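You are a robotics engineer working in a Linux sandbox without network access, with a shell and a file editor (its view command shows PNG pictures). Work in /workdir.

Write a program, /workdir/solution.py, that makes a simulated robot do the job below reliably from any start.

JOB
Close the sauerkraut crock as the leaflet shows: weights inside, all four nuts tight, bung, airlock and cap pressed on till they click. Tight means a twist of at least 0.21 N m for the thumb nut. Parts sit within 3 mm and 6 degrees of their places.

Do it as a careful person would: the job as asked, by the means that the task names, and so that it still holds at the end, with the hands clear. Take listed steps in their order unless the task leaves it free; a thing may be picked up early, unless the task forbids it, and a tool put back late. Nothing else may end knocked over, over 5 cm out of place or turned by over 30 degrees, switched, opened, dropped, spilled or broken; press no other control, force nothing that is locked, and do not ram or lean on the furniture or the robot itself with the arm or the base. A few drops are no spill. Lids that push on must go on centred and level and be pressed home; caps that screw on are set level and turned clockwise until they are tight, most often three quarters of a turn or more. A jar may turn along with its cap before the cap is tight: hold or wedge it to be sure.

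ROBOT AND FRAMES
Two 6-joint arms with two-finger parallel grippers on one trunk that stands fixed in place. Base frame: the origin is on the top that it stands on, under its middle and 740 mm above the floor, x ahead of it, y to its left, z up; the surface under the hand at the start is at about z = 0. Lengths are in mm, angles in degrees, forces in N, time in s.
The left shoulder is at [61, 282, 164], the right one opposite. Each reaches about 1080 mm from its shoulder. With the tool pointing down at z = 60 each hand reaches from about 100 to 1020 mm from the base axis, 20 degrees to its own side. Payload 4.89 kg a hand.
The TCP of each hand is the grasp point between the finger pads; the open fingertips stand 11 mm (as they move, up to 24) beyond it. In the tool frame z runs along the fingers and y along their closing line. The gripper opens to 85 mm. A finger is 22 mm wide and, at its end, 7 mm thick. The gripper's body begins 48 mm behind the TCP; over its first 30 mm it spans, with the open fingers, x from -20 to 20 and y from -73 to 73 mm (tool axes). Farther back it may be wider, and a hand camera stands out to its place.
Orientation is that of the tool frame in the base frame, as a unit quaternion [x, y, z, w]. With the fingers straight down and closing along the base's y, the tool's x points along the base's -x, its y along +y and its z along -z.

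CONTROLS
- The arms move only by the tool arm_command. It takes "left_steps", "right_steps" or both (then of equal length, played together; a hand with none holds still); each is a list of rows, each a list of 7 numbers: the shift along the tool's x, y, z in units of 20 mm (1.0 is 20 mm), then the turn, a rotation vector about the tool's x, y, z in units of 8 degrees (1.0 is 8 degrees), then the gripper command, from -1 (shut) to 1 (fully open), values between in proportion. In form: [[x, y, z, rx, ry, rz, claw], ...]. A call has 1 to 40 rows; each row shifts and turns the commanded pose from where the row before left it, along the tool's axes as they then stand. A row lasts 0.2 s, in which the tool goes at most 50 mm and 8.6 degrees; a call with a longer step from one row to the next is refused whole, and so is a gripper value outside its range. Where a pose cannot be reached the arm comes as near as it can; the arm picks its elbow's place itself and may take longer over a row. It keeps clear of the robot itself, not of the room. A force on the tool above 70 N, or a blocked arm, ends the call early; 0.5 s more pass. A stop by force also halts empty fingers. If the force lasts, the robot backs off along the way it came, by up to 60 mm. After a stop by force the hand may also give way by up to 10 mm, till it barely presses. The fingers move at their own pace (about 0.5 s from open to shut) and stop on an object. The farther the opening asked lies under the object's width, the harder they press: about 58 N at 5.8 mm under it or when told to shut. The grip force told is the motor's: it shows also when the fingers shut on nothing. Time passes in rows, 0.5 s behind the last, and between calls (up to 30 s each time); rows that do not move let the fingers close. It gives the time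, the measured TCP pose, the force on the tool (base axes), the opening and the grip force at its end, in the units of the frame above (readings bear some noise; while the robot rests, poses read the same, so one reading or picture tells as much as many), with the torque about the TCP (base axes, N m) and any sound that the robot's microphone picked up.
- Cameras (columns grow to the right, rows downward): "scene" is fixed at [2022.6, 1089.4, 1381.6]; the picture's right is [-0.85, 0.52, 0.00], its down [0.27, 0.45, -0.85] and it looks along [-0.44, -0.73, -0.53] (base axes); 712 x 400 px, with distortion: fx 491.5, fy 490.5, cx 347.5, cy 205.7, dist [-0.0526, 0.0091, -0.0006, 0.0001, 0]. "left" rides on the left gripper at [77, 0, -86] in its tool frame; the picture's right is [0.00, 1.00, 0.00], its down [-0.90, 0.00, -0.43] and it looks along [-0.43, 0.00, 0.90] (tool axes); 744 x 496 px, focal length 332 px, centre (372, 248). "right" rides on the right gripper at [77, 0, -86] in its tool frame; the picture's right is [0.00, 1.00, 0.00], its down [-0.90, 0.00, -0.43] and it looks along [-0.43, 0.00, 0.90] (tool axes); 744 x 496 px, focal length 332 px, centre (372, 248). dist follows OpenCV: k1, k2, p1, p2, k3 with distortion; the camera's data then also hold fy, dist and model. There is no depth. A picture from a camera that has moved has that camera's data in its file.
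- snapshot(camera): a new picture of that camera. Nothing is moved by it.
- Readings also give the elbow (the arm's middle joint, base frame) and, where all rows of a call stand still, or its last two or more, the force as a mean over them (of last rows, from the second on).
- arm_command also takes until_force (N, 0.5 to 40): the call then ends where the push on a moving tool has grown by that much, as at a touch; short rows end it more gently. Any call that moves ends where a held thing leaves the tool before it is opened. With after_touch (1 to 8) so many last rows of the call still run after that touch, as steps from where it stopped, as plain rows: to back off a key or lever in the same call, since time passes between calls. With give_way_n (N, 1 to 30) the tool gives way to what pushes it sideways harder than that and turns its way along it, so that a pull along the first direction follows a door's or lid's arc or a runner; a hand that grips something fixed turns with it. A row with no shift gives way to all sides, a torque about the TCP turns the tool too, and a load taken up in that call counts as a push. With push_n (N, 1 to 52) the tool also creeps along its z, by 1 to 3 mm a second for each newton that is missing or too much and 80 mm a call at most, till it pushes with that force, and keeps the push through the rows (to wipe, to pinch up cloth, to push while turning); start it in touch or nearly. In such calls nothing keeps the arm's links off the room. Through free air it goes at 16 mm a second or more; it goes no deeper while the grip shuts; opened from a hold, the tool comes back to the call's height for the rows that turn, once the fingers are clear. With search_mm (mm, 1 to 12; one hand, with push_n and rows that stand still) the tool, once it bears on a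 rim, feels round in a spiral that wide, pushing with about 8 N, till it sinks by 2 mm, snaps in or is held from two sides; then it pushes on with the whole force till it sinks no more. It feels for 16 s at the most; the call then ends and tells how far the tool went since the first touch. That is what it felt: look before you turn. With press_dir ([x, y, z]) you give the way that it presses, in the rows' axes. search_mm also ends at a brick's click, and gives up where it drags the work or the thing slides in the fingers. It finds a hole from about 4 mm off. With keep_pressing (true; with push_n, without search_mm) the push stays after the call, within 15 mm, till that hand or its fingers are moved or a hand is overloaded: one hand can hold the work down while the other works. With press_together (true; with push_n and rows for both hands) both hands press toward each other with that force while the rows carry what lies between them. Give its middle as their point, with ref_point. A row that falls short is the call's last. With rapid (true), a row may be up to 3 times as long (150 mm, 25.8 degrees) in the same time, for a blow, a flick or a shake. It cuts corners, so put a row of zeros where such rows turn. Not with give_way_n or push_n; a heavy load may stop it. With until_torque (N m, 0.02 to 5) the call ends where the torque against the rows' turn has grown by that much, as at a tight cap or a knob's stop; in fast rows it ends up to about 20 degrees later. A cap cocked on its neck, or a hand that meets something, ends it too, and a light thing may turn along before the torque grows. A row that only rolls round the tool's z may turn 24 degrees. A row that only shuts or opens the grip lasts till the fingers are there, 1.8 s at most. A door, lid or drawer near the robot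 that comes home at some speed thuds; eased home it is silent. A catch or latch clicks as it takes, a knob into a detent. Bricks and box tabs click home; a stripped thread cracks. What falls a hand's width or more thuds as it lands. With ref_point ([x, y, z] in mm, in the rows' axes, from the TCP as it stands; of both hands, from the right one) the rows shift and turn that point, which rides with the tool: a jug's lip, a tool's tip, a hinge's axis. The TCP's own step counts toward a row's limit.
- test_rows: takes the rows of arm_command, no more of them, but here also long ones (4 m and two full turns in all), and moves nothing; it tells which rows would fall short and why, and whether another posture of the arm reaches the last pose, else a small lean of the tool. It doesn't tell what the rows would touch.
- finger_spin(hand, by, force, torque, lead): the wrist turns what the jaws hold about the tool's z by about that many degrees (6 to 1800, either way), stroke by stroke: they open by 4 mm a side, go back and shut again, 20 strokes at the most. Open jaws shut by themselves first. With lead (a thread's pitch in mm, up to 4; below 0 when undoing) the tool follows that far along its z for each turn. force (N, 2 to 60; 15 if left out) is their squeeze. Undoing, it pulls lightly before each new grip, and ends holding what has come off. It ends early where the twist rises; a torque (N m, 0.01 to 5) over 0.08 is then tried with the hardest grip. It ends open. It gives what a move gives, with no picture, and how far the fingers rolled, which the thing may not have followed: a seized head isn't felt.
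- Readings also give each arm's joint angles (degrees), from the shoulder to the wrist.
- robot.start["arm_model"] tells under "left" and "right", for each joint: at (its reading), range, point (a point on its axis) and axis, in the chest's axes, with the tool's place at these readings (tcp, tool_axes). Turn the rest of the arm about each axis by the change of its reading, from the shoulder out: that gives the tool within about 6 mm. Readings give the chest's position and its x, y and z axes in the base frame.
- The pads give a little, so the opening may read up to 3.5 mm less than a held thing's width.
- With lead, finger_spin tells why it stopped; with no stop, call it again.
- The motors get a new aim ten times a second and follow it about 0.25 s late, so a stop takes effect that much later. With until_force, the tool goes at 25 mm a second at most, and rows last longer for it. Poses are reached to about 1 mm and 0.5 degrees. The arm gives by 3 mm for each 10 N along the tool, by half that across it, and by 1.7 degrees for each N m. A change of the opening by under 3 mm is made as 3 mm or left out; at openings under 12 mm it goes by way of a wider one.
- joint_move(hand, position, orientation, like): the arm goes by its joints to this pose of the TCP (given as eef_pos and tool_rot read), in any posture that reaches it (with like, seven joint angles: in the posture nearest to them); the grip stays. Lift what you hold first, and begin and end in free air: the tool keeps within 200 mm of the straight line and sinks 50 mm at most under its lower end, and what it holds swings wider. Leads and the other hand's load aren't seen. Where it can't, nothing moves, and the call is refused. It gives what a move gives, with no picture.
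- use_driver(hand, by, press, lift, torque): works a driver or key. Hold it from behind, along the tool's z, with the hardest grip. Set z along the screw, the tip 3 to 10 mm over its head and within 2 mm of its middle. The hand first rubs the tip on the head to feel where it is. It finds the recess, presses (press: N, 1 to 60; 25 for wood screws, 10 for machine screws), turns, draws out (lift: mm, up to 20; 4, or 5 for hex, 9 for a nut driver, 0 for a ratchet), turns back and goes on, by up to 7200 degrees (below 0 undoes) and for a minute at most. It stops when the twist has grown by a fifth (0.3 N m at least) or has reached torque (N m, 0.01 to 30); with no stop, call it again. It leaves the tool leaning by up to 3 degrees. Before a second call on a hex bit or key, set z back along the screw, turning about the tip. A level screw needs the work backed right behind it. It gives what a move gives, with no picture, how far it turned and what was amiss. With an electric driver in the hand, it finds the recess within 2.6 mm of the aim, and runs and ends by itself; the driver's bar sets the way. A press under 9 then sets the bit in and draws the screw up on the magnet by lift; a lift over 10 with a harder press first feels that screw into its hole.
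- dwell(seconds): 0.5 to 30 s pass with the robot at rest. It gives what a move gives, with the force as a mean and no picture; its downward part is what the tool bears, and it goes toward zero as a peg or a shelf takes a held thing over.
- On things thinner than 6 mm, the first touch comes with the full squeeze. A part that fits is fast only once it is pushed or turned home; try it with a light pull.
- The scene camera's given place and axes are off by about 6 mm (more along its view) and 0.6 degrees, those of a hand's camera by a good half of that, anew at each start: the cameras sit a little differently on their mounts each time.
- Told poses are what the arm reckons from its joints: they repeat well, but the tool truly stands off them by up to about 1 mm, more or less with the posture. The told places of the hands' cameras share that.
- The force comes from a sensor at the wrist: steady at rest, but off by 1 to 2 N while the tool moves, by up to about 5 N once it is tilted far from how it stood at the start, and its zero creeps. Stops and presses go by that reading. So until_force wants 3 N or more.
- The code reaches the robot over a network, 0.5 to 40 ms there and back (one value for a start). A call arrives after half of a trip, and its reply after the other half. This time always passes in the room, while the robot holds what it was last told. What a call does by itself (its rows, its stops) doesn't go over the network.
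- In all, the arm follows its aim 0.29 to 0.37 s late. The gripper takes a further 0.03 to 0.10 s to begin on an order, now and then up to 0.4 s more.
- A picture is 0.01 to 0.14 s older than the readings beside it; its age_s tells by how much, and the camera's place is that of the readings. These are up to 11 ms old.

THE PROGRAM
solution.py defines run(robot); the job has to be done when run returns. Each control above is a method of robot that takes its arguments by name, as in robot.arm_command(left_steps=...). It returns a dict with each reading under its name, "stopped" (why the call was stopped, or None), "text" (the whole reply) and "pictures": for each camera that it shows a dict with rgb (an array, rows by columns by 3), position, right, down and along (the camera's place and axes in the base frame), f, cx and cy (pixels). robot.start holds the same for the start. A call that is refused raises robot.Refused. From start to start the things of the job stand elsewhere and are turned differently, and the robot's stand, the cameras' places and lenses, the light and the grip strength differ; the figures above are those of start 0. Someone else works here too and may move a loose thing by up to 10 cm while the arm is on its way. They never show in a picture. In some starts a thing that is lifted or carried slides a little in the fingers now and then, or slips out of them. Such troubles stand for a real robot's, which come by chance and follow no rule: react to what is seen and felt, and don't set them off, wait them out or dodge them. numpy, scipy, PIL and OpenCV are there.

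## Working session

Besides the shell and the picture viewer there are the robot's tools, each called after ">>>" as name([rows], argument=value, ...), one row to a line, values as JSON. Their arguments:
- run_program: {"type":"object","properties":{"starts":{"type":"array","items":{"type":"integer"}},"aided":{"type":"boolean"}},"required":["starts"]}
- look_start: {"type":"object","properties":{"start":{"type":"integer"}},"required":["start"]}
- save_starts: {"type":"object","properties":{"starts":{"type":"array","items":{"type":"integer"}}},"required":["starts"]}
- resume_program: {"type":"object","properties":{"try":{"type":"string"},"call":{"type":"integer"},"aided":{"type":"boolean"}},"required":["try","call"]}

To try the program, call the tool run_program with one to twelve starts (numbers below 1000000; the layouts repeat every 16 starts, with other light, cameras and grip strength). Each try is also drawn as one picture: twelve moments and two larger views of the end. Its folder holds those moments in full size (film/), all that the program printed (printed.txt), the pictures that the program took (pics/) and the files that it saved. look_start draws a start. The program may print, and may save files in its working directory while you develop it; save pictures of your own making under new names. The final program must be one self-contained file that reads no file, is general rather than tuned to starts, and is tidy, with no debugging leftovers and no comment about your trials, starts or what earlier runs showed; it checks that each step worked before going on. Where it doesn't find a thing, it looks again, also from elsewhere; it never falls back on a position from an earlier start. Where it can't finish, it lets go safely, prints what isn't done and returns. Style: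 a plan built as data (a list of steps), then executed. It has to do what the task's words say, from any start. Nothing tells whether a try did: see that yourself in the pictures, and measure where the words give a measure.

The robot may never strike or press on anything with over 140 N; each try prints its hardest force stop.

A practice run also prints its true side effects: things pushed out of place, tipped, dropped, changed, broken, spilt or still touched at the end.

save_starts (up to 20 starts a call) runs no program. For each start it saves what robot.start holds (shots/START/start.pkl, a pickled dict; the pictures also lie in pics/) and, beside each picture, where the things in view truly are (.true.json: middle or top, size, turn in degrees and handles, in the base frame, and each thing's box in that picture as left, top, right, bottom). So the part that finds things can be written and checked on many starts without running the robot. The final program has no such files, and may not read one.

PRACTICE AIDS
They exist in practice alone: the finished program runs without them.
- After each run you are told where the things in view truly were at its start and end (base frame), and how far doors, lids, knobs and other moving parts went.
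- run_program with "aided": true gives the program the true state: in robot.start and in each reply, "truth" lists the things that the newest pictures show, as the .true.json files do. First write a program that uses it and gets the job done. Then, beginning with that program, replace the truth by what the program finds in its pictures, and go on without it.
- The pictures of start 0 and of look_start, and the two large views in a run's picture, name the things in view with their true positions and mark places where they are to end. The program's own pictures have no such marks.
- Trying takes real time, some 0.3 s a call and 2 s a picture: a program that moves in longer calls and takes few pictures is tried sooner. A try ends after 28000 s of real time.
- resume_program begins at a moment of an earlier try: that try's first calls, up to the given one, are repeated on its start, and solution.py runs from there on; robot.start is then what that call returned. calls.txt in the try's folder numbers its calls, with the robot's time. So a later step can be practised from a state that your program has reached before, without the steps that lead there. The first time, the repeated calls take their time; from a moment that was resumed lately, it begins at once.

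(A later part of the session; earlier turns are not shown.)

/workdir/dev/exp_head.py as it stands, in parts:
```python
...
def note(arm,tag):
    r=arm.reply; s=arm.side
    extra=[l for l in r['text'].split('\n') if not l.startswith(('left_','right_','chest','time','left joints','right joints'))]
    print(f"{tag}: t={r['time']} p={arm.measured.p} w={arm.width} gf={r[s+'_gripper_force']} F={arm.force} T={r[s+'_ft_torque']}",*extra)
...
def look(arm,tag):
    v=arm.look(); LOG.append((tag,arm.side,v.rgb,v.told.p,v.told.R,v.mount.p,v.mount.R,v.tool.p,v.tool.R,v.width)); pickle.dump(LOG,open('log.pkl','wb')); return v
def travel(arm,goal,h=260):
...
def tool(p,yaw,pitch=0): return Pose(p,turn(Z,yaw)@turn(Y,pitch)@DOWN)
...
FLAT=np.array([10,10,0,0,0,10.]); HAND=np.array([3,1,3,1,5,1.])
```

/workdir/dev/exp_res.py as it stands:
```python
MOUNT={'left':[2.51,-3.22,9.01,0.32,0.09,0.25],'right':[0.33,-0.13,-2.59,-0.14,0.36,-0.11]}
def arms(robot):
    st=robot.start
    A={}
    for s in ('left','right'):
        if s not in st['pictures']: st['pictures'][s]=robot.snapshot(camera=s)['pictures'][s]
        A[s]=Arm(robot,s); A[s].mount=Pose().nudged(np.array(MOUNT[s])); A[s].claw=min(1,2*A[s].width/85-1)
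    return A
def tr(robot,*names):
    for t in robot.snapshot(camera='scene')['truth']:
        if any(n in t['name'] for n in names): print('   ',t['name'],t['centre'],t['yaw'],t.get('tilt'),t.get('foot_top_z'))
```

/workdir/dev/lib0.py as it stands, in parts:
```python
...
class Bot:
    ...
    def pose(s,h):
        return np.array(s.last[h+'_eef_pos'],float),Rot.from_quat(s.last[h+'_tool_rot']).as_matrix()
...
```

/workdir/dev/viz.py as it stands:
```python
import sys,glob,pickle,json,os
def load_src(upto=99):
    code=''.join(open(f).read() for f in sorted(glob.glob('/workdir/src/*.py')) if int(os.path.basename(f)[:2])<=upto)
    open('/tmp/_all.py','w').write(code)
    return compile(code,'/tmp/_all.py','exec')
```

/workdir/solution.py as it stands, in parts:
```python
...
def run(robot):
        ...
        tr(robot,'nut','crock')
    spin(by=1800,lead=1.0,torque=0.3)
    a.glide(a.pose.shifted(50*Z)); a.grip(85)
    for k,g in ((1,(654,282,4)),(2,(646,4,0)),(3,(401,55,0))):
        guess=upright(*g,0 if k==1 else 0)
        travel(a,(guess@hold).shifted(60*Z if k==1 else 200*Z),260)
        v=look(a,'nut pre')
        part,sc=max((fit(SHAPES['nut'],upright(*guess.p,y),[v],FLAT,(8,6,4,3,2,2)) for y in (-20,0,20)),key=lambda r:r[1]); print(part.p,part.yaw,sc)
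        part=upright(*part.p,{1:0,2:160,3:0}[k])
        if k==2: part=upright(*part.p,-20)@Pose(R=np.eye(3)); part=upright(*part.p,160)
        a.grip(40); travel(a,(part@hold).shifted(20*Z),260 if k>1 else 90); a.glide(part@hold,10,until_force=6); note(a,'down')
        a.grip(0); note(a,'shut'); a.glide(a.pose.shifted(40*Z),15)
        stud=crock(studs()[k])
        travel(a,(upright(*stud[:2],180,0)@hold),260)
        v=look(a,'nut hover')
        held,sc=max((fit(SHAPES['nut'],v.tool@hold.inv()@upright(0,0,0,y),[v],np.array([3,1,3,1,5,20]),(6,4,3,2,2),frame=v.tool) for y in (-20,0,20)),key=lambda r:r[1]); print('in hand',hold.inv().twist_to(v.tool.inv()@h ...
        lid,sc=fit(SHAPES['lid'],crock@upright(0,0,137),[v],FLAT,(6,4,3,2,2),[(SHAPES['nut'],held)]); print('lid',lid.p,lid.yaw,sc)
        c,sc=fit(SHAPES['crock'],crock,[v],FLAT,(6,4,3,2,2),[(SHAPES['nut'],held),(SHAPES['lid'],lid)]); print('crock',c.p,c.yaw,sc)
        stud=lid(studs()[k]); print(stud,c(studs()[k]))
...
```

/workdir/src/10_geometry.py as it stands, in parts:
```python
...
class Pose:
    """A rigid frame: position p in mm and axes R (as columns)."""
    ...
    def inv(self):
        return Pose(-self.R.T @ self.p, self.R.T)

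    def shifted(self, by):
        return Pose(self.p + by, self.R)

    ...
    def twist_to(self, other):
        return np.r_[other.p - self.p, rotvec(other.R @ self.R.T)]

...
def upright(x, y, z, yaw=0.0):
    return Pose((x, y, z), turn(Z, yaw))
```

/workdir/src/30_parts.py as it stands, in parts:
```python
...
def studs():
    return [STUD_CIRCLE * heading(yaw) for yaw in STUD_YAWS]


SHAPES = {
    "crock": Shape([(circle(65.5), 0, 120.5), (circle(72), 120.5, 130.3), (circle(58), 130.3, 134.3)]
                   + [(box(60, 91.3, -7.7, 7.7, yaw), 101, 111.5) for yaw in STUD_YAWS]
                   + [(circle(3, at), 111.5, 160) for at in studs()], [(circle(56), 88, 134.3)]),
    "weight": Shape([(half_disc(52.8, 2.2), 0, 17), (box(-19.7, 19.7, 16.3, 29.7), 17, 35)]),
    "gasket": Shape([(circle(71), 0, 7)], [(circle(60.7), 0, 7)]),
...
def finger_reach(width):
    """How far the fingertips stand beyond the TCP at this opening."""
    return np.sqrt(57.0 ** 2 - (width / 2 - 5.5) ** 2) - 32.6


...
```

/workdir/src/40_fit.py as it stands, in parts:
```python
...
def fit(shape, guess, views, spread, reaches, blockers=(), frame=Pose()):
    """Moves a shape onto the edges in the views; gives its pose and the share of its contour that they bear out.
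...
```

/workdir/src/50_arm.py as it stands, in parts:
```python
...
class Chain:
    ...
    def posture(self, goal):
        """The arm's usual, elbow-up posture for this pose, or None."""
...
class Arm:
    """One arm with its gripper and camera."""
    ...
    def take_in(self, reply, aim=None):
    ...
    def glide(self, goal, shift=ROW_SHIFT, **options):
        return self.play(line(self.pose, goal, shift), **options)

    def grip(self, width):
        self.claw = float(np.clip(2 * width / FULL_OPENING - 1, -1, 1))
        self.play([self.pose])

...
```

View /tmp/m1.png

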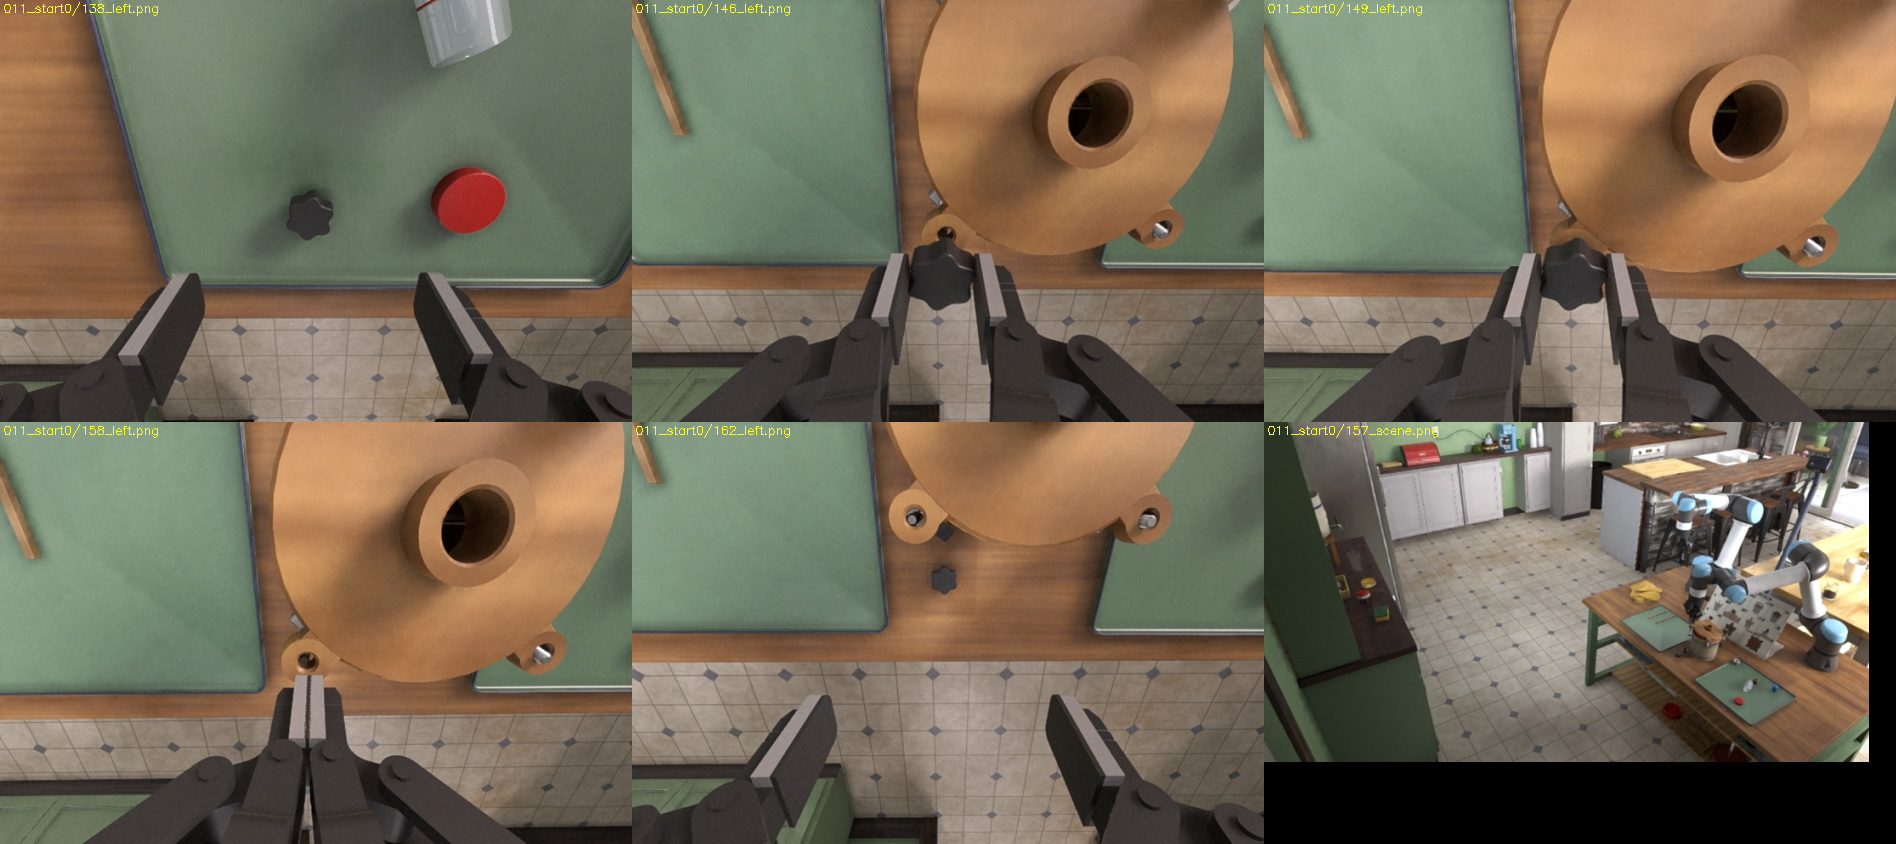

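```bash
cd /workdir && python3 -c "
import pickle
s=pickle.load(open('shots/0/start.pkl','rb'))
for k,v in s['arm_model']['left'].items(): print(k,v)
" && cat > dev/exp3.py <<'EOF'
import time
def run(robot):
    A=arms(robot); a=A['left']; T0=time.time()
    crock=upright(522,50,0,89)
    hold=tool((0,0,9+finger_reach(30)),0)
    where={0:a.pose}
    def spin(**k):
        t=time.time(); a.take_in(robot.finger_spin(hand='left',**k)); note(a,f'spin {k}'); print('foot',(a.measured@hold.inv()).p,a.measured.yaw,a.q,'real',time.time()-t); a.claw=2*a.width/85-1
        tr(robot,'nut','crock lid')
    def roll(by,**k):
        n=int(np.ceil(abs(by)/24)); a.take_in(robot.arm_command(left_steps=[[0,0,0,0,0,by/n/8,a.claw]]*n,**k))
    def stroke(width=0,**k):
        t=time.time()
        roll(a.q[5]-165); a.grip(width); note(a,'gripped'); roll(330,**k); note(a,'rolled'); a.grip(40); a.look(); a.glide(a.pose.shifted(-0.9*Z)); print('real',time.time()-t,a.q)
    a.glide(a.pose.shifted(50*Z)); a.grip(85)
    for k,g in ((1,(654,282,4)),(2,(646,4,0)),(3,(401,55,0))):
        guess=upright(*g,0)
        travel(a,(guess@hold).shifted(60*Z if k==1 else 200*Z),260)
        v=look(a,'nut pre')
        part,sc=max((fit(SHAPES['nut'],upright(*guess.p,y),[v],FLAT,(8,6,4,3,2,2)) for y in (-20,0,20)),key=lambda r:r[1]); print(part.p,part.yaw,sc)
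        part=upright(*part.p,{1:0,2:-20,3:180}[k]) if k!=2 else upright(*part.p,-20)
        if k==2: part=upright(*part.p,160) if False else part
        if k==3: part=upright(*part.p,0)
        if k==2:
            for yaw in (160,150,-175,-170,140,120):
                if a.chain.posture(upright(*part.p,yaw)@hold) is not None: print('yaw ok',yaw)
        a.grip(40)
        if k==3: part=upright(*part.p,-150)
        travel(a,(part@hold).shifted(20*Z),260 if k>1 else 90); a.glide(part@hold,10,until_force=6); note(a,'down')
        a.grip(0); note(a,'shut'); a.glide(a.pose.shifted(40*Z),15)
        stud=crock(studs()[k])
        travel(a,(upright(*stud[:2],180,0)@hold),260)
        v=look(a,'nut hover')
        held,sc=max((fit(SHAPES['nut'],v.tool@hold.inv()@upright(0,0,0,y),[v],np.array([3,1,3,1,5,20]),(6,4,3,2,2),frame=v.tool) for y in (-20,0,20)),key=lambda r:r[1]); print('in hand',hold.inv().twist_to(v.tool.inv()@held),sc)
        lid,sc=fit(SHAPES['lid'],crock@upright(0,0,137),[v],FLAT,(6,4,3,2,2),[(SHAPES['nut'],held)]); print('lid',lid.p,lid.yaw,sc)
        c,sc=fit(SHAPES['crock'],crock,[v],FLAT,(6,4,3,2,2),[(SHAPES['nut'],held),(SHAPES['lid'],lid)]); print('crock',c.p,c.yaw,sc)
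        stud=lid(studs()[k]); print(stud,c(studs()[k]))
        a.glide(upright(*stud[:2],165,0)@hold,10)
        a.glide(upright(*stud[:2],145,0)@hold,4,until_force=5); note(a,'touch'); print('foot',(a.measured@hold.inv()).p)
        look(a,'touch')
        if k==1:
            spin(by=1620,lead=1.0,torque=0.05)
        else:
            roll(a.q[5]+165,until_torque=0.15); note(a,'first'); a.grip(40); tr(robot,'nut','kraut')
            for i in range(4): stroke(0 if k==2 else 27,until_torque=0.15); tr(robot,'nut','kraut')
        where[k]=a.pose
        a.glide(a.pose.shifted(50*Z)); a.grip(85)
    for torque in (0.1,0.3,0.3):
        for k in range(4):
            a.grip(42); travel(a,Pose((*where[k].p[:2],149+9+finger_reach(30)),tool((0,0,0),0).R),215)
            spin(by=900,lead=1.0,torque=torque)
    a.glide(a.pose.shifted(80*Z)); a.grip(85); look(a,'end')
    print('total',time.time()-T0)
EOF
python3 - <<'EOF'
import re
s=open('/workdir/dev/exp3.py').read()
a=s.index("        part=upright(*part.p,{1:0"); b=s.index("        travel(a,(part@hold).shifted(20*Z)")
s=s[:a]+"        part=upright(*part.p,{1:0,2:-140,3:0}[k]); a.grip(40)\n"+s[b:]
open('/workdir/dev/exp3.py','w').write(s)
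EOF
cat > /tmp/chk.py <<'EOF'
import sys; sys.path.insert(0,'/workdir/dev')
from viz import *
exec(load_src(59)); exec(open('/workdir/dev/exp_head.py').read())
st=pickle.load(open('/workdir/shots/0/start.pkl','rb'))
class R: start=st
a=Arm(R,'left')
for p in ((646,4,33),(401,55,33)):
  for y in range(-180,180,20):
    t=tool(p,y); q=a.chain.posture(t); print(p,y,'cam',t((81,0,-99)),None if q is None else q.round())
EOF
python3 /tmp/chk.py
```

```text
at [-0.6, -24.12, 0.0, 106.76, 82.6, 90.01, -0.64]
range [[-170.0, 170.0], [-95.0, 112.0], [0.0, 0.0], [2.0, 164.0], [-66.0, 273.0], [-170.0, 170.0], [-175.0, 175.0]]
point [[60.0, 420.0, 0.0], [61.4, 282.0, 0.0], [61.4, 282.0, 0.0], [-113.6, 411.2, 387.9], [275.1, 415.2, 438.2], [276.4, 288.2, 438.2], [376.4, 289.3, 338.1]]
axis [[0.0, 0.0, -1.0], [-0.0104, 0.9999, 0.0], [0.0, 0.0, 0.0], [-0.0104, 0.9999, 0.0], [0.0104, -0.9999, 0.0], [0.9999, 0.0104, -0.0006], [0.0006, -0.0001, 1.0]]
slides [False, False, False, False, False, False, False]
tcp [376.3, 289.3, 196.1]
tool_axes [[-1.0, 0.0008, 0.0006], [0.0008, 1.0, 0.0001], [-0.0006, 0.0001, -1.0]]
(646, 4, 33) -180 cam [727.   4. 132.] [  25.   41.   82.  123.   90. -155.]
(646, 4, 33) -160 cam [722.12  31.7  132.  ] [  25.   41.   82.  123.   90. -135.]
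(646, 4, 33) -140 cam [708.05  56.07 132.  ] [  25.   41.   82.  123.   90. -115.]
(646, 4, 33) -120 cam [686.5   74.15 132.  ] [ 25.  41.  82. 123.  90. -95.]
(646, 4, 33) -100 cam [660.07  83.77 132.  ] [ 25.  41.  82. 123.  90. -75.]
(646, 4, 33) -80 cam [631.93  83.77 132.  ] [ 25.  41.  82. 123.  90. -55.]
(646, 4, 33) -60 cam [605.5   74.15 132.  ] [ 25.  41.  82. 123.  90. -35.]
(646, 4, 33) -40 cam [583.95  56.07 132.  ] [ 25.  41.  82. 123.  90. -15.]
(646, 4, 33) -20 cam [569.88  31.7  132.  ] [ 25.  41.  82. 123.  90.   5.]
(646, 4, 33) 0 cam [565.   4. 132.] [ 25.  41.  82. 123.  90.  25.]
(646, 4, 33) 20 cam [569.88 -23.7  132.  ] [ 25.  41.  82. 123.  90.  45.]
(646, 4, 33) 40 cam [583.95 -48.07 132.  ] [ 25.  41.  82. 123.  90.  65.]
(646, 4, 33) 60 cam [605.5  -66.15 132.  ] [ 25.  41.  82. 123.  90.  85.]
(646, 4, 33) 80 cam [631.93 -75.77 132.  ] [ 25.  41.  82. 123.  90. 105.]
(646, 4, 33) 100 cam [660.07 -75.77 132.  ] [ 25.  41.  82. 123.  90. 125.]
(646, 4, 33) 120 cam [686.5  -66.15 132.  ] [ 25.  41.  82. 123.  90. 145.]
(646, 4, 33) 140 cam [708.05 -48.07 132.  ] [ 25.  41.  82. 123.  90. 165.]
(646, 4, 33) 160 cam [722.12 -23.7  132.  ] None
(401, 55, 33) -180 cam [482.  55. 132.] [  31.   17.  122.  139.   90. -149.]
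(401, 55, 33) -160 cam [477.12  82.7  132.  ] [  31.   17.  122.  139.   90. -129.]
(401, 55, 33) -140 cam [463.05 107.07 132.  ] [  31.   17.  122.  139.   90. -109.]
(401, 55, 33) -120 cam [441.5  125.15 132.  ] [ 31.  17. 122. 139.  90. -89.]
(401, 55, 33) -100 cam [415.07 134.77 132.  ] [ 31.  17. 122. 139.  90. -69.]
(401, 55, 33) -80 cam [386.93 134.77 132.  ] [ 31.  17. 122. 139.  90. -49.]
(401, 55, 33) -60 cam [360.5  125.15 132.  ] [ 31.  17. 122. 139.  90. -29.]
(401, 55, 33) -40 cam [338.95 107.07 132.  ] [ 31.  17. 122. 139.  90.  -9.]
(401, 55, 33) -20 cam [324.88  82.7  132.  ] [ 31.  17. 122. 139.  90.  11.]
(401, 55, 33) 0 cam [320.  55. 132.] [ 31.  17. 122. 139.  90.  31.]
(401, 55, 33) 20 cam [324.88  27.3  132.  ] [ 31.  17. 122. 139.  90.  51.]
(401, 55, 33) 40 cam [338.95   2.93 132.  ] [ 31.  17. 122. 139.  90.  71.]
(401, 55, 33) 60 cam [360.5  -15.15 132.  ] [ 31.  17. 122. 139.  90.  91.]
(401, 55, 33) 80 cam [386.93 -24.77 132.  ] [ 31.  17. 122. 139.  90. 111.]
(401, 55, 33) 100 cam [415.07 -24.77 132.  ] [ 31.  17. 122. 139.  90. 131.]
(401, 55, 33) 120 cam [441.5  -15.15 132.  ] [ 31.  17. 122. 139.  90. 151.]
(401, 55, 33) 140 cam [463.05   2.93 132.  ] None
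(401, 55, 33) 160 cam [477.12  27.3  132.  ] [  31.   17.  122.  139.   90. -169.]
```

```bash
cd /workdir && sed -i 's/{1:0,2:-140,3:0}/{1:0,2:-179,3:0}/' dev/exp3.py && cat src/[1-5]*.py dev/exp_head.py dev/exp_res.py dev/exp3.py > solution.py
```

```text
(no output)
```

>>> resume_program(try="010_start0", call=104, aided=true)

```text
start 0: the program ran to its end; ended at 871 s after 161 calls; force stops 1, the hardest at 70 N; side effects: none; picture: runs/012_start0/film.png
truly, at the start (base frame, mm): kraut crock middle [522.0, 48.0, 81.0], turned 89.0 degrees; stoneware weight middle [460.0, -96.0, 22.0], turned 26.0 degrees; stoneware weight middle [639.0, -316.0, 22.0], turned 90.0 degrees; crock gasket middle [482.0, -297.0, 16.0], turned 90.0 degrees; crock lid middle [618.0, -151.0, 19.0], turned 90.0 degrees; airlock float middle [446.0, 423.0, 20.0], turned -143.0 degrees; thumb nut middle [654.0, 282.0, 14.0], turned -9.0 degrees; thumb nut middle [401.0, 55.0, 10.0], turned 144.0 degrees; thumb nut middle [646.0, 4.0, 10.0], turned -59.0 degrees; thumb nut middle [546.0, 276.0, 14.0], turned -44.0 degrees; rubber bung middle [445.0, 202.0, 16.0], turned 22.0 degrees; airlock cup middle [531.0, 345.0, 21.0], turned -153.0 degrees; airlock cap middle [647.0, 381.0, 10.0], turned 90.0 degrees; lid tray middle [552.0, -225.0, 6.0], turned 90.0 degrees; airlock tray middle [557.0, 341.0, 13.0], turned 90.0 degrees; crock leaflet middle [201.0, 46.0, 133.0], turned 96.0 degrees
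truly, at the end (base frame, mm): kraut crock middle [521.0, 50.0, 81.0], turned 89.0 degrees; stoneware weight middle [496.0, 49.0, 106.0], turned 89.0 degrees; crock gasket middle [520.0, 51.0, 133.0], turned 90.0 degrees; crock lid middle [520.0, 50.0, 152.0], turned 89.0 degrees; airlock float middle [446.0, 423.0, 20.0], turned -143.0 degrees; thumb nut middle [579.0, -11.0, 159.0], turned -18.0 degrees; thumb nut middle [401.0, 55.0, 10.0], turned 144.0 degrees; thumb nut middle [646.0, 4.0, 10.0], turned -59.0 degrees; thumb nut middle [463.0, 110.0, 159.0], turned -79.0 degrees; rubber bung middle [445.0, 202.0, 16.0], turned 22.0 degrees; airlock cup middle [532.0, 342.0, 21.0], turned -65.0 degrees; airlock cap middle [647.0, 381.0, 10.0], turned 90.0 degrees; airlock tray middle [557.0, 341.0, 13.0], turned 90.0 degrees; crock leaflet middle [212.0, 40.0, 133.0], turned 94.0 degrees; lid tray middle [552.0, -225.0, 6.0], turned 90.0 degrees
43.7 gf=0.0 F=[0.1 0.1 0. ] T=[0.01, 0.02, -0.01] stops so far: 1, the hardest at 70 N fingers rolled: 1.0 strokes: 2 stopped: the twist at the wrist rose to the torque asked for
foot [462.04 110.53 149.6 ] 177.4796287126658 [ 22.4   4.5 110.  114.5  90.1  19.9] real 25.43083691596985
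    crock lid [520.0, 50.0, 152.0] 89.0 0 [137.0, 167.0]
    thumb nut [579.0, -11.0, 159.0] -15.0 0 [149.0, 169.0]
    thumb nut [401.0, 55.0, 10.0] 144.0 0 [0.0, 20.0]
    thumb nut [646.0, 4.0, 10.0] -59.0 0 [0.0, 20.0]
    thumb nut [463.0, 110.0, 159.0] -80.0 0 [149.0, 169.0]
spin {'by': 900, 'lead': 1.0, 'torque': 0.3}: t=740.4 p=[579.4 -11.1 182.4] w=42.5 gf=0.1 F=[ 0.5 -0.4  0.4] T=[0.08, 0.08, -0.03] stops so far: 1, the hardest at 70 N fingers rolled: 0.0 strokes: 2 stopped: the twist at the wrist rose to the torque asked for
foot [579.47 -11.04 149.8 ] 178.1665769836465 [ 28.3  26.3  81.6 108.   90.1  26.5] real 26.404200077056885
    crock lid [520.0, 50.0, 152.0] 89.0 0 [137.0, 167.0]
    thumb nut [579.0, -11.0, 159.0] -18.0 0 [149.0, 169.0]
    thumb nut [401.0, 55.0, 10.0] 144.0 0 [0.0, 20.0]
    thumb nut [646.0, 4.0, 10.0] -59.0 0 [0.0, 20.0]
    thumb nut [463.0, 110.0, 159.0] -80.0 0 [149.0, 169.0]
spin {'by': 900, 'lead': 1.0, 'torque': 0.3}: t=804.1 p=[460.   -8.6 180.9] w=12.7 gf=0.0 F=[ 0.   0.  -0.4] T=[0.01, 0.02, -0.03] stops so far: 1, the hardest at 70 N fingers rolled: 721.0 strokes: 6
foot [459.99  -8.73 148.3 ] -6.188091436194373 [  33.7   14.9   98.   112.9   89.9 -152.5] real 120.34431433677673
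    crock lid [520.0, 50.0, 152.0] 89.0 0 [137.0, 167.0]
    thumb nut [579.0, -11.0, 159.0] -18.0 0 [149.0, 169.0]
    thumb nut [401.0, 55.0, 10.0] 144.0 0 [0.0, 20.0]
    thumb nut [646.0, 4.0, 10.0] -59.0 0 [0.0, 20.0]
    thumb nut [463.0, 110.0, 159.0] -80.0 0 [149.0, 169.0]
spin {'by': 900, 'lead': 1.0, 'torque': 0.3}: t=868.5 p=[581.2 107.7 180.9] w=12.7 gf=0.1 F=[-0.3 -0.1 -0.3] T=[0.05, -0.03, -0.03] stops so far: 1, the hardest at 70 N fingers rolled: 401.0 strokes: 8 stopped: it turns too hard, or the strokes slip, at about 0.23 N m
foot [581.27 107.96 148.3 ] 120.66754243452438 [ 18.4  17.7  94.2 111.9  90.4 -41.1] real 110.56477069854736
    crock lid [520.0, 50.0, 152.0] 89.0 0 [137.0, 167.0]
    thumb nut [579.0, -11.0, 159.0] -18.0 0 [149.0, 169.0]
    thumb nut [401.0, 55.0, 10.0] 144.0 0 [0.0, 20.0]
    thumb nut [646.0, 4.0, 10.0] -59.0 0 [0.0, 20.0]
    thumb nut [463.0, 110.0, 159.0] -79.0 0 [149.0, 169.0]
total 1073.977409362793
```

```bash
cd /workdir; cut -c1-330 runs/012_start0/printed.txt | grep -v -E "thumb nut \[[0-9., -]*, (10|14).0\]"
```

```text
[653.54 281.6    4.  ] -9.020518559572457 0.7693346821468221
down: t=246.6 p=[653.8 281.   37.3] w=40.3 gf=0.1 F=[-0.1  0.   0.2] T=[0.01, -0.02, 0.0]
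shut: t=247.6 p=[653.7 281.   37.4] w=29.3 gf=58.2 F=[-0.4  0.   0.4] T=[0.01, -0.04, 0.0]
in hand [-1.06 -0.21  2.12  0.17  0.59 10.04] 0.7376127204827474
lid [521.41  49.63 137.  ] 89.16438761879617 0.5894529954047927
crock [520.81  49.65  -0.  ] 89.12311505319104 0.5914765023137036
[579.94 -10.63 137.  ] [579.29 -10.64  -0.  ]
touch: t=255.1 p=[579.7 -10.6 188. ] w=28.8 gf=57.4 F=[-0.8  0.1  0.3] T=[0.07, -0.06, 0.03] stopped in row 5 (left hand): the force on the tool changed by as much as was asked; the commanded pose now lies on the row's line, as far along as the tool got
foot [579.83 -10.73 155.4 ]
spin {'by': 1620, 'lead': 1.0, 'torque': 0.05}: t=322.2 p=[579.3 -10.8 185.6] w=43.7 gf=0.0 F=[ 0.5 -0.2  0.1] T=[0.03, 0.07, -0.01] fingers rolled: 1080.0 strokes: 7
foot [579.04 -10.87 153.  ] -0.00045837311169155513 [  28.1   26.3   81.   107.    89.7 -151.9] real 132.60014390945435
    crock lid [522.0, 50.0, 152.0] 89.0 0 [137.0, 167.0]
    thumb nut [580.0, -11.0, 162.0] -14.0 0 [152.0, 172.0]
    thumb nut [463.0, 110.0, 161.0] -62.0 0 [151.0, 171.0]
[644.83   4.09  -0.  ] -0.20334308473631682 0.8237652351295519
TRAVEL: t=338.4 p=[645.1  -0.1  83.4] w=40.3 gf=0.1 F=[-0.8 -6.9 63.3] T=[0.02, 2.94, 0.34]
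[  24.66   39.04   81.56  120.59   90.   -154.33] [  24.2   38.3   77.2  112.9   87.7 -154.5]
down: t=339.6 p=[653.1  -3.1  80.5] w=40.3 gf=0.1 F=[ 0.7 -0.1  0.3] T=[0.01, 0.08, -0.01] stopped in row 2 (left hand): the force on the tool changed by as much as was asked; the commanded pose now lies on the row's line, as far along as the tool got
shut: t=340.6 p=[652.8  -3.2  82.1] w=0.0 gf=43.1 F=[-0.3  0.  -0.1] T=[-0.01, -0.05, -0.02]
in hand [  0.28  -0.04   0.39   0.26  -1.59 -17.73] 0.19071631942174797
lid [520.25  48.48 137.  ] 89.03746528011965 0.4333585541993446
crock [521.9   48.74  -0.  ] 88.82076638550953 0.40204173231852536
[459.86  -9.91 137.  ] [461.3   -9.42   0.  ]
touch: t=351.2 p=[460.1 -10.1 184.5] w=0.0 gf=42.6 F=[ 0.1 -0.2  0.7] T=[0.01, 0.0, 0.0] stopped in row 6 (left hand): the force on the tool changed by as much as was asked; the commanded pose now lies on the row's line, as far along as the tool got
foot [460.23 -10.03 151.9 ]
first: t=353.7 p=[460.  -10.  184.5] w=0.0 gf=42.6 F=[-0.4 -0.8 -0.1] T=[0.15, -0.05, -0.01]
    kraut crock [522.0, 48.0, 81.0] 90.0 0 [0.0, 161.0]
    thumb nut [582.0, -11.0, 162.0] -14.0 0 [152.0, 172.0]
    thumb nut [463.0, 107.0, 161.0] -60.0 0 [151.0, 171.0]
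gripped: t=359.3 p=[460.2  -9.9 184.5] w=0.0 gf=45.4 F=[-0.2  0.1  1.2] T=[0.04, 0.03, 0.0]
rolled: t=362.8 p=[460.2  -9.9 184.5] w=0.0 gf=45.8 F=[-0.2 -0.1 -0.3] T=[0.02, -0.02, -0.01]
real 12.596296787261963 [  33.8   15.    97.4  112.2   89.9 -164.9]
    kraut crock [522.0, 48.0, 81.0] 90.0 0 [0.0, 161.0]
    thumb nut [582.0, -11.0, 162.0] -14.0 0 [152.0, 172.0]
    thumb nut [463.0, 107.0, 161.0] -60.0 0 [151.0, 171.0]
gripped: t=369.1 p=[460.5  -9.8 184.5] w=0.0 gf=46.5 F=[-0.8 -0.1  2.5] T=[0.08, 0.0, -0.02]
rolled: t=372.5 p=[460.5  -9.4 184.5] w=0.0 gf=47.5 F=[0.8 0.1 3.3] T=[0.04, 0.04, -0.01]
real 16.0702064037323 [  33.8   15.    97.5  112.4   90.  -164.9]
    kraut crock [522.0, 48.0, 81.0] 90.0 0 [0.0, 161.0]
    thumb nut [582.0, -11.0, 162.0] -14.0 0 [152.0, 172.0]
    thumb nut [463.0, 107.0, 161.0] -60.0 0 [151.0, 171.0]
gripped: t=379.1 p=[460.4  -9.6 184.5] w=0.0 gf=47.5 F=[-0.5  0.9  5.4] T=[0.09, 0.04, 0.0]
rolled: t=380.5 p=[460.5  -9.9 184.6] w=0.0 gf=46.3 F=[0.1 0.1 0.5] T=[-0.01, 0.02, -0.02] stopped in row 3 (left hand): the held thing left the tool; the commanded pose is now the measured one
real 11.99484920501709 [ 33.9  14.9  97.6 112.6  90.2 116.6]
    kraut crock [522.0, 48.0, 81.0] 90.0 0 [0.0, 161.0]
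    thumb nut [582.0, -11.0, 162.0] -14.0 0 [152.0, 172.0]
    thumb nut [463.0, 107.0, 161.0] -60.0 0 [151.0, 171.0]
gripped: t=384.9 p=[460.5  -9.7 184.4] w=0.0 gf=47.7 F=[-0.3  0.5  3.1] T=[0.06, 0.03, -0.02]
rolled: t=386.4 p=[460.8  -9.7 184.4] w=0.0 gf=46.2 F=[-0.2  0.   0.2] T=[0.01, -0.03, -0.01] stopped in row 3 (left hand): the held thing left the tool; the commanded pose is now the measured one
real 10.115951776504517 [ 33.9  14.8  97.6 112.8  90.2 117. ]
    kraut crock [522.0, 48.0, 81.0] 90.0 0 [0.0, 161.0]
    thumb nut [582.0, -11.0, 162.0] -14.0 0 [152.0, 172.0]
    thumb nut [463.0, 107.0, 161.0] -60.0 0 [151.0, 171.0]
[399.69  54.93  -0.  ] 23.119300110954992 0.726068371482562
TRAVEL: t=397.4 p=[400.4  54.5  65.3] w=40.3 gf=0.0 F=[-1.3  0.1  2.7] T=[0.04, -0.23, 0.0] stops so far: 1, the hardest at 70 N stopped in row 8 (left hand): the force on the tool passed its limit at 70 N (the readings are from after the stop); the commanded pose is now the measured one
[ 31.47  14.56 121.19 135.74  90.    31.48] [ 31.5  13.2 120.6 134.   90.   31.8]
down: t=398.4 p=[400.9  54.5  65.2] w=40.3 gf=0.0 F=[ 0.1 -0.7  0.7] T=[0.1, -0.02, -0.03] stops so far: 1, the hardest at 70 N stopped in row 2 (left hand): the force on the tool changed by as much as was asked; the commanded pose now lies on the row's line, as far along as the tool got
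shut: t=399.4 p=[400.8  54.5  65.5] w=0.0 gf=41.8 F=[-0.4 -0.2  0.7] T=[0.06, -0.06, 0.01] stops so far: 1, the hardest at 70 N
in hand [ 0.62  0.1   0.46 -0.16 -1.14 19.17] 0.1724698861141162
lid [520.8   49.47 137.  ] 90.08748916145814 0.46146002426391447
crock [522.02  50.35  -0.  ] 88.4319096947568 0.46365192657367504
[580.11 108.96 137.  ] [583.02 108.1   -0.  ]
touch: t=406.5 p=[579.5 108.5 184.5] w=0.0 gf=47.8 F=[0.5 0.  0.4] T=[-0.03, 0.03, -0.03] stops so far: 1, the hardest at 70 N stopped in row 6 (left hand): the force on the tool changed by as much as was asked; the commanded pose now lies on the row's line, as far along as the tool got
foot [579.43 108.43 151.9 ]
first: t=408.8 p=[579.5 108.4 184.5] w=0.0 gf=41.7 F=[ 0.1 -0.2  0.1] T=[0.04, 0.03, -0.02] stops so far: 1, the hardest at 70 N
    kraut crock [522.0, 48.0, 81.0] 90.0 0 [0.0, 161.0]
    thumb nut [582.0, -11.0, 162.0] -14.0 0 [152.0, 172.0]
    thumb nut [463.0, 107.0, 161.0] -60.0 0 [151.0, 171.0]
gripped: t=414.2 p=[579.6 108.3 184.4] w=26.9 gf=0.0 F=[-0.2 -0.2 -0.3] T=[0.04, -0.01, -0.01] stops so far: 1, the hardest at 70 N
rolled: t=417.7 p=[580.1 109.  184.4] w=26.9 gf=0.0 F=[-0.1  0.   0.2] T=[0.01, 0.0, -0.02] stops so far: 1, the hardest at 70 N
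real 8.008485555648804 [  18.2   17.5   93.9  111.1   90.1 -164.9]
    kraut crock [522.0, 48.0, 81.0] 90.0 0 [0.0, 161.0]
    thumb nut [582.0, -11.0, 162.0] -14.0 0 [152.0, 172.0]
    thumb nut [463.0, 107.0, 161.0] -60.0 0 [151.0, 171.0]
gripped: t=424.0 p=[580.1 108.6 183.3] w=26.9 gf=0.0 F=[ 0.  -0.5 -0.2] T=[0.07, 0.02, -0.02] stops so far: 1, the hardest at 70 N
rolled: t=427.5 p=[580.2 108.3 183.2] w=26.9 gf=0.0 F=[-0.3  0.   0. ] T=[0.01, -0.03, -0.02] stops so far: 1, the hardest at 70 N
real 8.63309621810913 [  18.2   17.5   94.1  111.4   90.  -165.2]
    kraut crock [522.0, 48.0, 81.0] 90.0 0 [0.0, 161.0]
    thumb nut [582.0, -11.0, 162.0] -14.0 0 [152.0, 172.0]
    thumb nut [463.0, 107.0, 161.0] -60.0 0 [151.0, 171.0]
gripped: t=433.9 p=[579.5 108.5 182.1] w=26.9 gf=0.1 F=[ 0.2 -0.3  0.3] T=[0.07, 0.05, -0.01] stops so far: 1, the hardest at 70 N
rolled: t=437.3 p=[579.5 108.2 182. ] w=26.9 gf=0.0 F=[ 0.  -0.2  0.1] T=[0.03, 0.01, -0.01] stops so far: 1, the hardest at 70 N
real 7.685193777084351 [  18.2   17.5   94.2  111.5   90.1 -164.9]
    kraut crock [522.0, 48.0, 81.0] 90.0 0 [0.0, 161.0]
    thumb nut [582.0, -11.0, 162.0] -14.0 0 [152.0, 172.0]
    thumb nut [463.0, 107.0, 161.0] -60.0 0 [151.0, 171.0]
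gripped: t=443.9 p=[579.5 108.1 181.7] w=26.9 gf=0.1 F=[ 0.  -0.3  0.1] T=[0.05, 0.02, -0.01] stops so far: 1, the hardest at 70 N
rolled: t=447.3 p=[579.5 108.3 181.5] w=26.9 gf=0.0 F=[ 0.4  0.1 -0.1] T=[-0.01, 0.08, -0.01] stops so far: 1, the hardest at 70 N
real 7.730479717254639 [  18.2   17.5   94.4  111.8   90.1 -165.1]
    kraut crock [522.0, 48.0, 81.0] 90.0 0 [0.0, 161.0]
    thumb nut [582.0, -11.0, 162.0] -14.0 0 [152.0, 172.0]
    thumb nut [463.0, 107.0, 161.0] -60.0 0 [151.0, 171.0]
spin {'by': 900, 'lead': 1.0, 'torque': 0.1}: t=516.9 p=[461.6 109.7 180.8] w=44.4 gf=0.0 F=[ 0.   0.  -0.4] T=[-0.01, 0.04, 0.0] stops so far: 1, the hardest at 70 N fingers rolled: 712.0 strokes: 7 stopped: the twist at the wrist rose to the torque asked for
foot [461.66 109.63 148.2 ] 164.01548236585867 [ 22.4   4.5 110.4 115.   89.9   6.3] real 94.68065619468689
    crock lid [520.0, 50.0, 153.0] 89.0 1 [136.0, 169.0]
    thumb nut [580.0, -11.0, 162.0] -15.0 0 [152.0, 172.0]
    thumb nut [462.0, 109.0, 159.0] -80.0 0 [149.0, 169.0]
spin {'by': 900, 'lead': 1.0, 'torque': 0.1}: t=572.3 p=[579.8 -10.7 179.2] w=42.7 gf=0.0 F=[-0.2  0.  -0.3] T=[0.01, -0.01, 0.0] stops so far: 1, the hardest at 70 N fingers rolled: 900.0 strokes: 6
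foot [579.6  -11.16 146.6 ] -0.3461661564854355 [  27.9   26.3   82.1  108.5   89.1 -152.5] real 90.62905263900757
    crock lid [520.0, 50.0, 152.0] 89.0 0 [137.0, 167.0]
    thumb nut [580.0, -11.0, 159.0] 165.0 0 [149.0, 169.0]
    thumb nut [463.0, 109.0, 159.0] -79.0 0 [149.0, 169.0]
spin {'by': 900, 'lead': 1.0, 'torque': 0.1}: t=590.5 p=[460.5  -9.3 181.8] w=12.7 gf=0.1 F=[-0.2 -0.3 -0.2] T=[0.04, 0.0, -0.02] stops so far: 1, the hardest at 70 N fingers rolled: 17.0 strokes: 2 stopped: the twist at the wrist rose to the torque asked for
foot [460.64  -9.26 149.2 ] 159.60531402696645 [ 33.9  14.9  97.8 112.8  90.3  13.5] real 21.341472148895264
    crock lid [520.0, 50.0, 152.0] 89.0 0 [137.0, 167.0]
    thumb nut [580.0, -11.0, 159.0] 165.0 0 [149.0, 169.0]
    thumb nut [463.0, 109.0, 159.0] -79.0 0 [149.0, 169.0]
spin {'by': 900, 'lead': 1.0, 'torque': 0.1}: t=595.2 p=[578.3 108.  184.5] w=0.0 gf=46.6 F=[ 0.2 -0.2 -0.2] T=[0.03, 0.08, -0.01] stops so far: 1, the hardest at 70 N fingers rolled: 0.0 strokes: 0 stopped: the grip shut on nothing
foot [578.37 108.13 151.9 ] -179.88563800468876 [ 18.3  17.1  94.4 111.6  90.2  18.5] real 3.184518575668335
    crock lid [520.0, 50.0, 152.0] 89.0 0 [137.0, 167.0]
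    thumb nut [580.0, -11.0, 159.0] 165.0 0 [149.0, 169.0]
    thumb nut [463.0, 109.0, 159.0] -79.0 0 [149.0, 169.0]
spin {'by': 900, 'lead': 1.0, 'torque': 0.3}: t=609.4 p=[462.2 109.8 182. ] w=43.7 gf=0.0 F=[-0.4 -0.1  0. ] T=[0.04, -0.04, -0.02] stops so far: 1, the hardest at 70 N fingers rolled: 1.0 strokes: 2 stopped: the twist at the wrist rose to the torque asked for
foot [462.27 109.93 149.4 ] 171.62438914050784 [ 22.5   4.5 110.2 114.8  90.2  14.1] real 25.20927095413208
    crock lid [520.0, 50.0, 152.0] 89.0 0 [137.0, 167.0]
    thumb nut [580.0, -11.0, 159.0] 165.0 0 [149.0, 169.0]
    thumb nut [463.0, 110.0, 159.0] -85.0 0 [149.0, 169.0]
spin {'by': 900, 'lead': 1.0, 'torque': 0.3}: t=628.3 p=[579.4 -10.8 181.4] w=42.7 gf=0.0 F=[ 0.  -0.3  0.1] T=[0.06, 0.02, 0.0] stops so far: 1, the hardest at 70 N fingers rolled: 131.0 strokes: 3 stopped: the twist at the wrist rose to the torque asked for
foot [579.46 -10.77 148.8 ] 60.100696218258214 [ 28.2  26.4  81.7 108.   90.1 -91.7] real 40.65068697929382
    crock lid [520.0, 50.0, 152.0] 89.0 0 [137.0, 167.0]
    thumb nut [580.0, -11.0, 159.0] -15.0 0 [149.0, 169.0]
    thumb nut [463.0, 110.0, 159.0] -85.0 0 [149.0, 169.0]
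spin {'by': 900, 'lead': 1.0, 'torque': 0.3}: t=635.5 p=[459.8  -8.4 184.6] w=0.0 gf=46.2 F=[ 0.3 -0.6  0. ] T=[0.07, 0.04, -0.02] stops so far: 1, the hardest at 70 N fingers rolled: 0.0 strokes: 0 stopped: the grip shut on nothing
foot [459.87  -8.47 152.  ] 179.8855230703867 [ 33.7  14.6  97.7 112.4  90.   33.7] real 5.033666372299194
    crock lid [520.0, 50.0, 152.0] 89.0 0 [137.0, 167.0]
    thumb nut [580.0, -11.0, 159.0] -15.0 0 [149.0, 169.0]
    thumb nut [463.0, 110.0, 159.0] -85.0 0 [149.0, 169.0]
spin {'by': 900, 'lead': 1.0, 'torque': 0.3}: t=708.1 p=[581.4 107.9 180.1] w=12.7 gf=0.1 F=[-0.2  0.1 -0.2] T=[-0.01, -0.01, -0.01] stops so far: 1, the hardest at 70 N fingers rolled: 891.0 strokes: 7
foot [581.52 108.17 147.5 ] 4.470305796683591 [  18.3   17.7   94.3  112.    90.4 -157.2] real 135.15484499931335
    crock lid [520.0, 50.0, 152.0] 89.0 0 [137.0, 167.0]
    thumb nut [580.0, -11.0, 159.0] -15.0 0 [149.0, 169.0]
    thumb nut [463.0, 110.0, 159.0] -85.0 0 [149.0, 169.0]
spin {'by': 900, 'lead': 1.0, 'torque': 0.3}: t=726.0 p=[462.1 110.4 182.2] w=43.7 gf=0.0 F=[0.1 0.1 0. ] T=[0.01, 0.02, -0.01] stops so far: 1, the hardest at 70 N fingers rolled: 1.0 strokes: 2 stopped: the twist at the wrist rose to the torque asked for
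foot [462.04 110.53 149.6 ] 177.4796287126658 [ 22.4   4.5 110.  114.5  90.1  19.9] real 25.43083691596985
    crock lid [520.0, 50.0, 152.0] 89.0 0 [137.0, 167.0]
    thumb nut [579.0, -11.0, 159.0] -15.0 0 [149.0, 169.0]
    thumb nut [463.0, 110.0, 159.0] -80.0 0 [149.0, 169.0]
spin {'by': 900, 'lead': 1.0, 'torque': 0.3}: t=740.4 p=[579.4 -11.1 182.4] w=42.5 gf=0.1 F=[ 0.5 -0.4  0.4] T=[0.08, 0.08, -0.03] stops so far: 1, the hardest at 70 N fingers rolled: 0.0 strokes: 2 stopped: the twist at the wrist rose to the torque asked for
foot [579.47 -11.04 149.8 ] 178.1665769836465 [ 28.3  26.3  81.6 108.   90.1  26.5] real 26.404200077056885
    crock lid [520.0, 50.0, 152.0] 89.0 0 [137.0, 167.0]
    thumb nut [579.0, -11.0, 159.0] -18.0 0 [149.0, 169.0]
    thumb nut [463.0, 110.0, 159.0] -80.0 0 [149.0, 169.0]
spin {'by': 900, 'lead': 1.0, 'torque': 0.3}: t=804.1 p=[460.   -8.6 180.9] w=12.7 gf=0.0 F=[ 0.   0.  -0.4] T=[0.01, 0.02, -0.03] stops so far: 1, the hardest at 70 N fingers rolled: 721.0 strokes: 6
foot [459.99  -8.73 148.3 ] -6.188091436194373 [  33.7   14.9   98.   112.9   89.9 -152.5] real 120.34431433677673
    crock lid [520.0, 50.0, 152.0] 89.0 0 [137.0, 167.0]
    thumb nut [579.0, -11.0, 159.0] -18.0 0 [149.0, 169.0]
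    thumb nut [463.0, 110.0, 159.0] -80.0 0 [149.0, 169.0]
spin {'by': 900, 'lead': 1.0, 'torque': 0.3}: t=868.5 p=[581.2 107.7 180.9] w=12.7 gf=0.1 F=[-0.3 -0.1 -0.3] T=[0.05, -0.03, -0.03] stops so far: 1, the hardest at 70 N fingers rolled: 401.0 strokes: 8 stopped: it turns too hard, or the strokes slip, at about 0.23 N m
foot [581.27 107.96 148.3 ] 120.66754243452438 [ 18.4  17.7  94.2 111.9  90.4 -41.1] real 110.56477069854736
    crock lid [520.0, 50.0, 152.0] 89.0 0 [137.0, 167.0]
    thumb nut [579.0, -11.0, 159.0] -18.0 0 [149.0, 169.0]
    thumb nut [463.0, 110.0, 159.0] -79.0 0 [149.0, 169.0]
total 1073.977409362793
```

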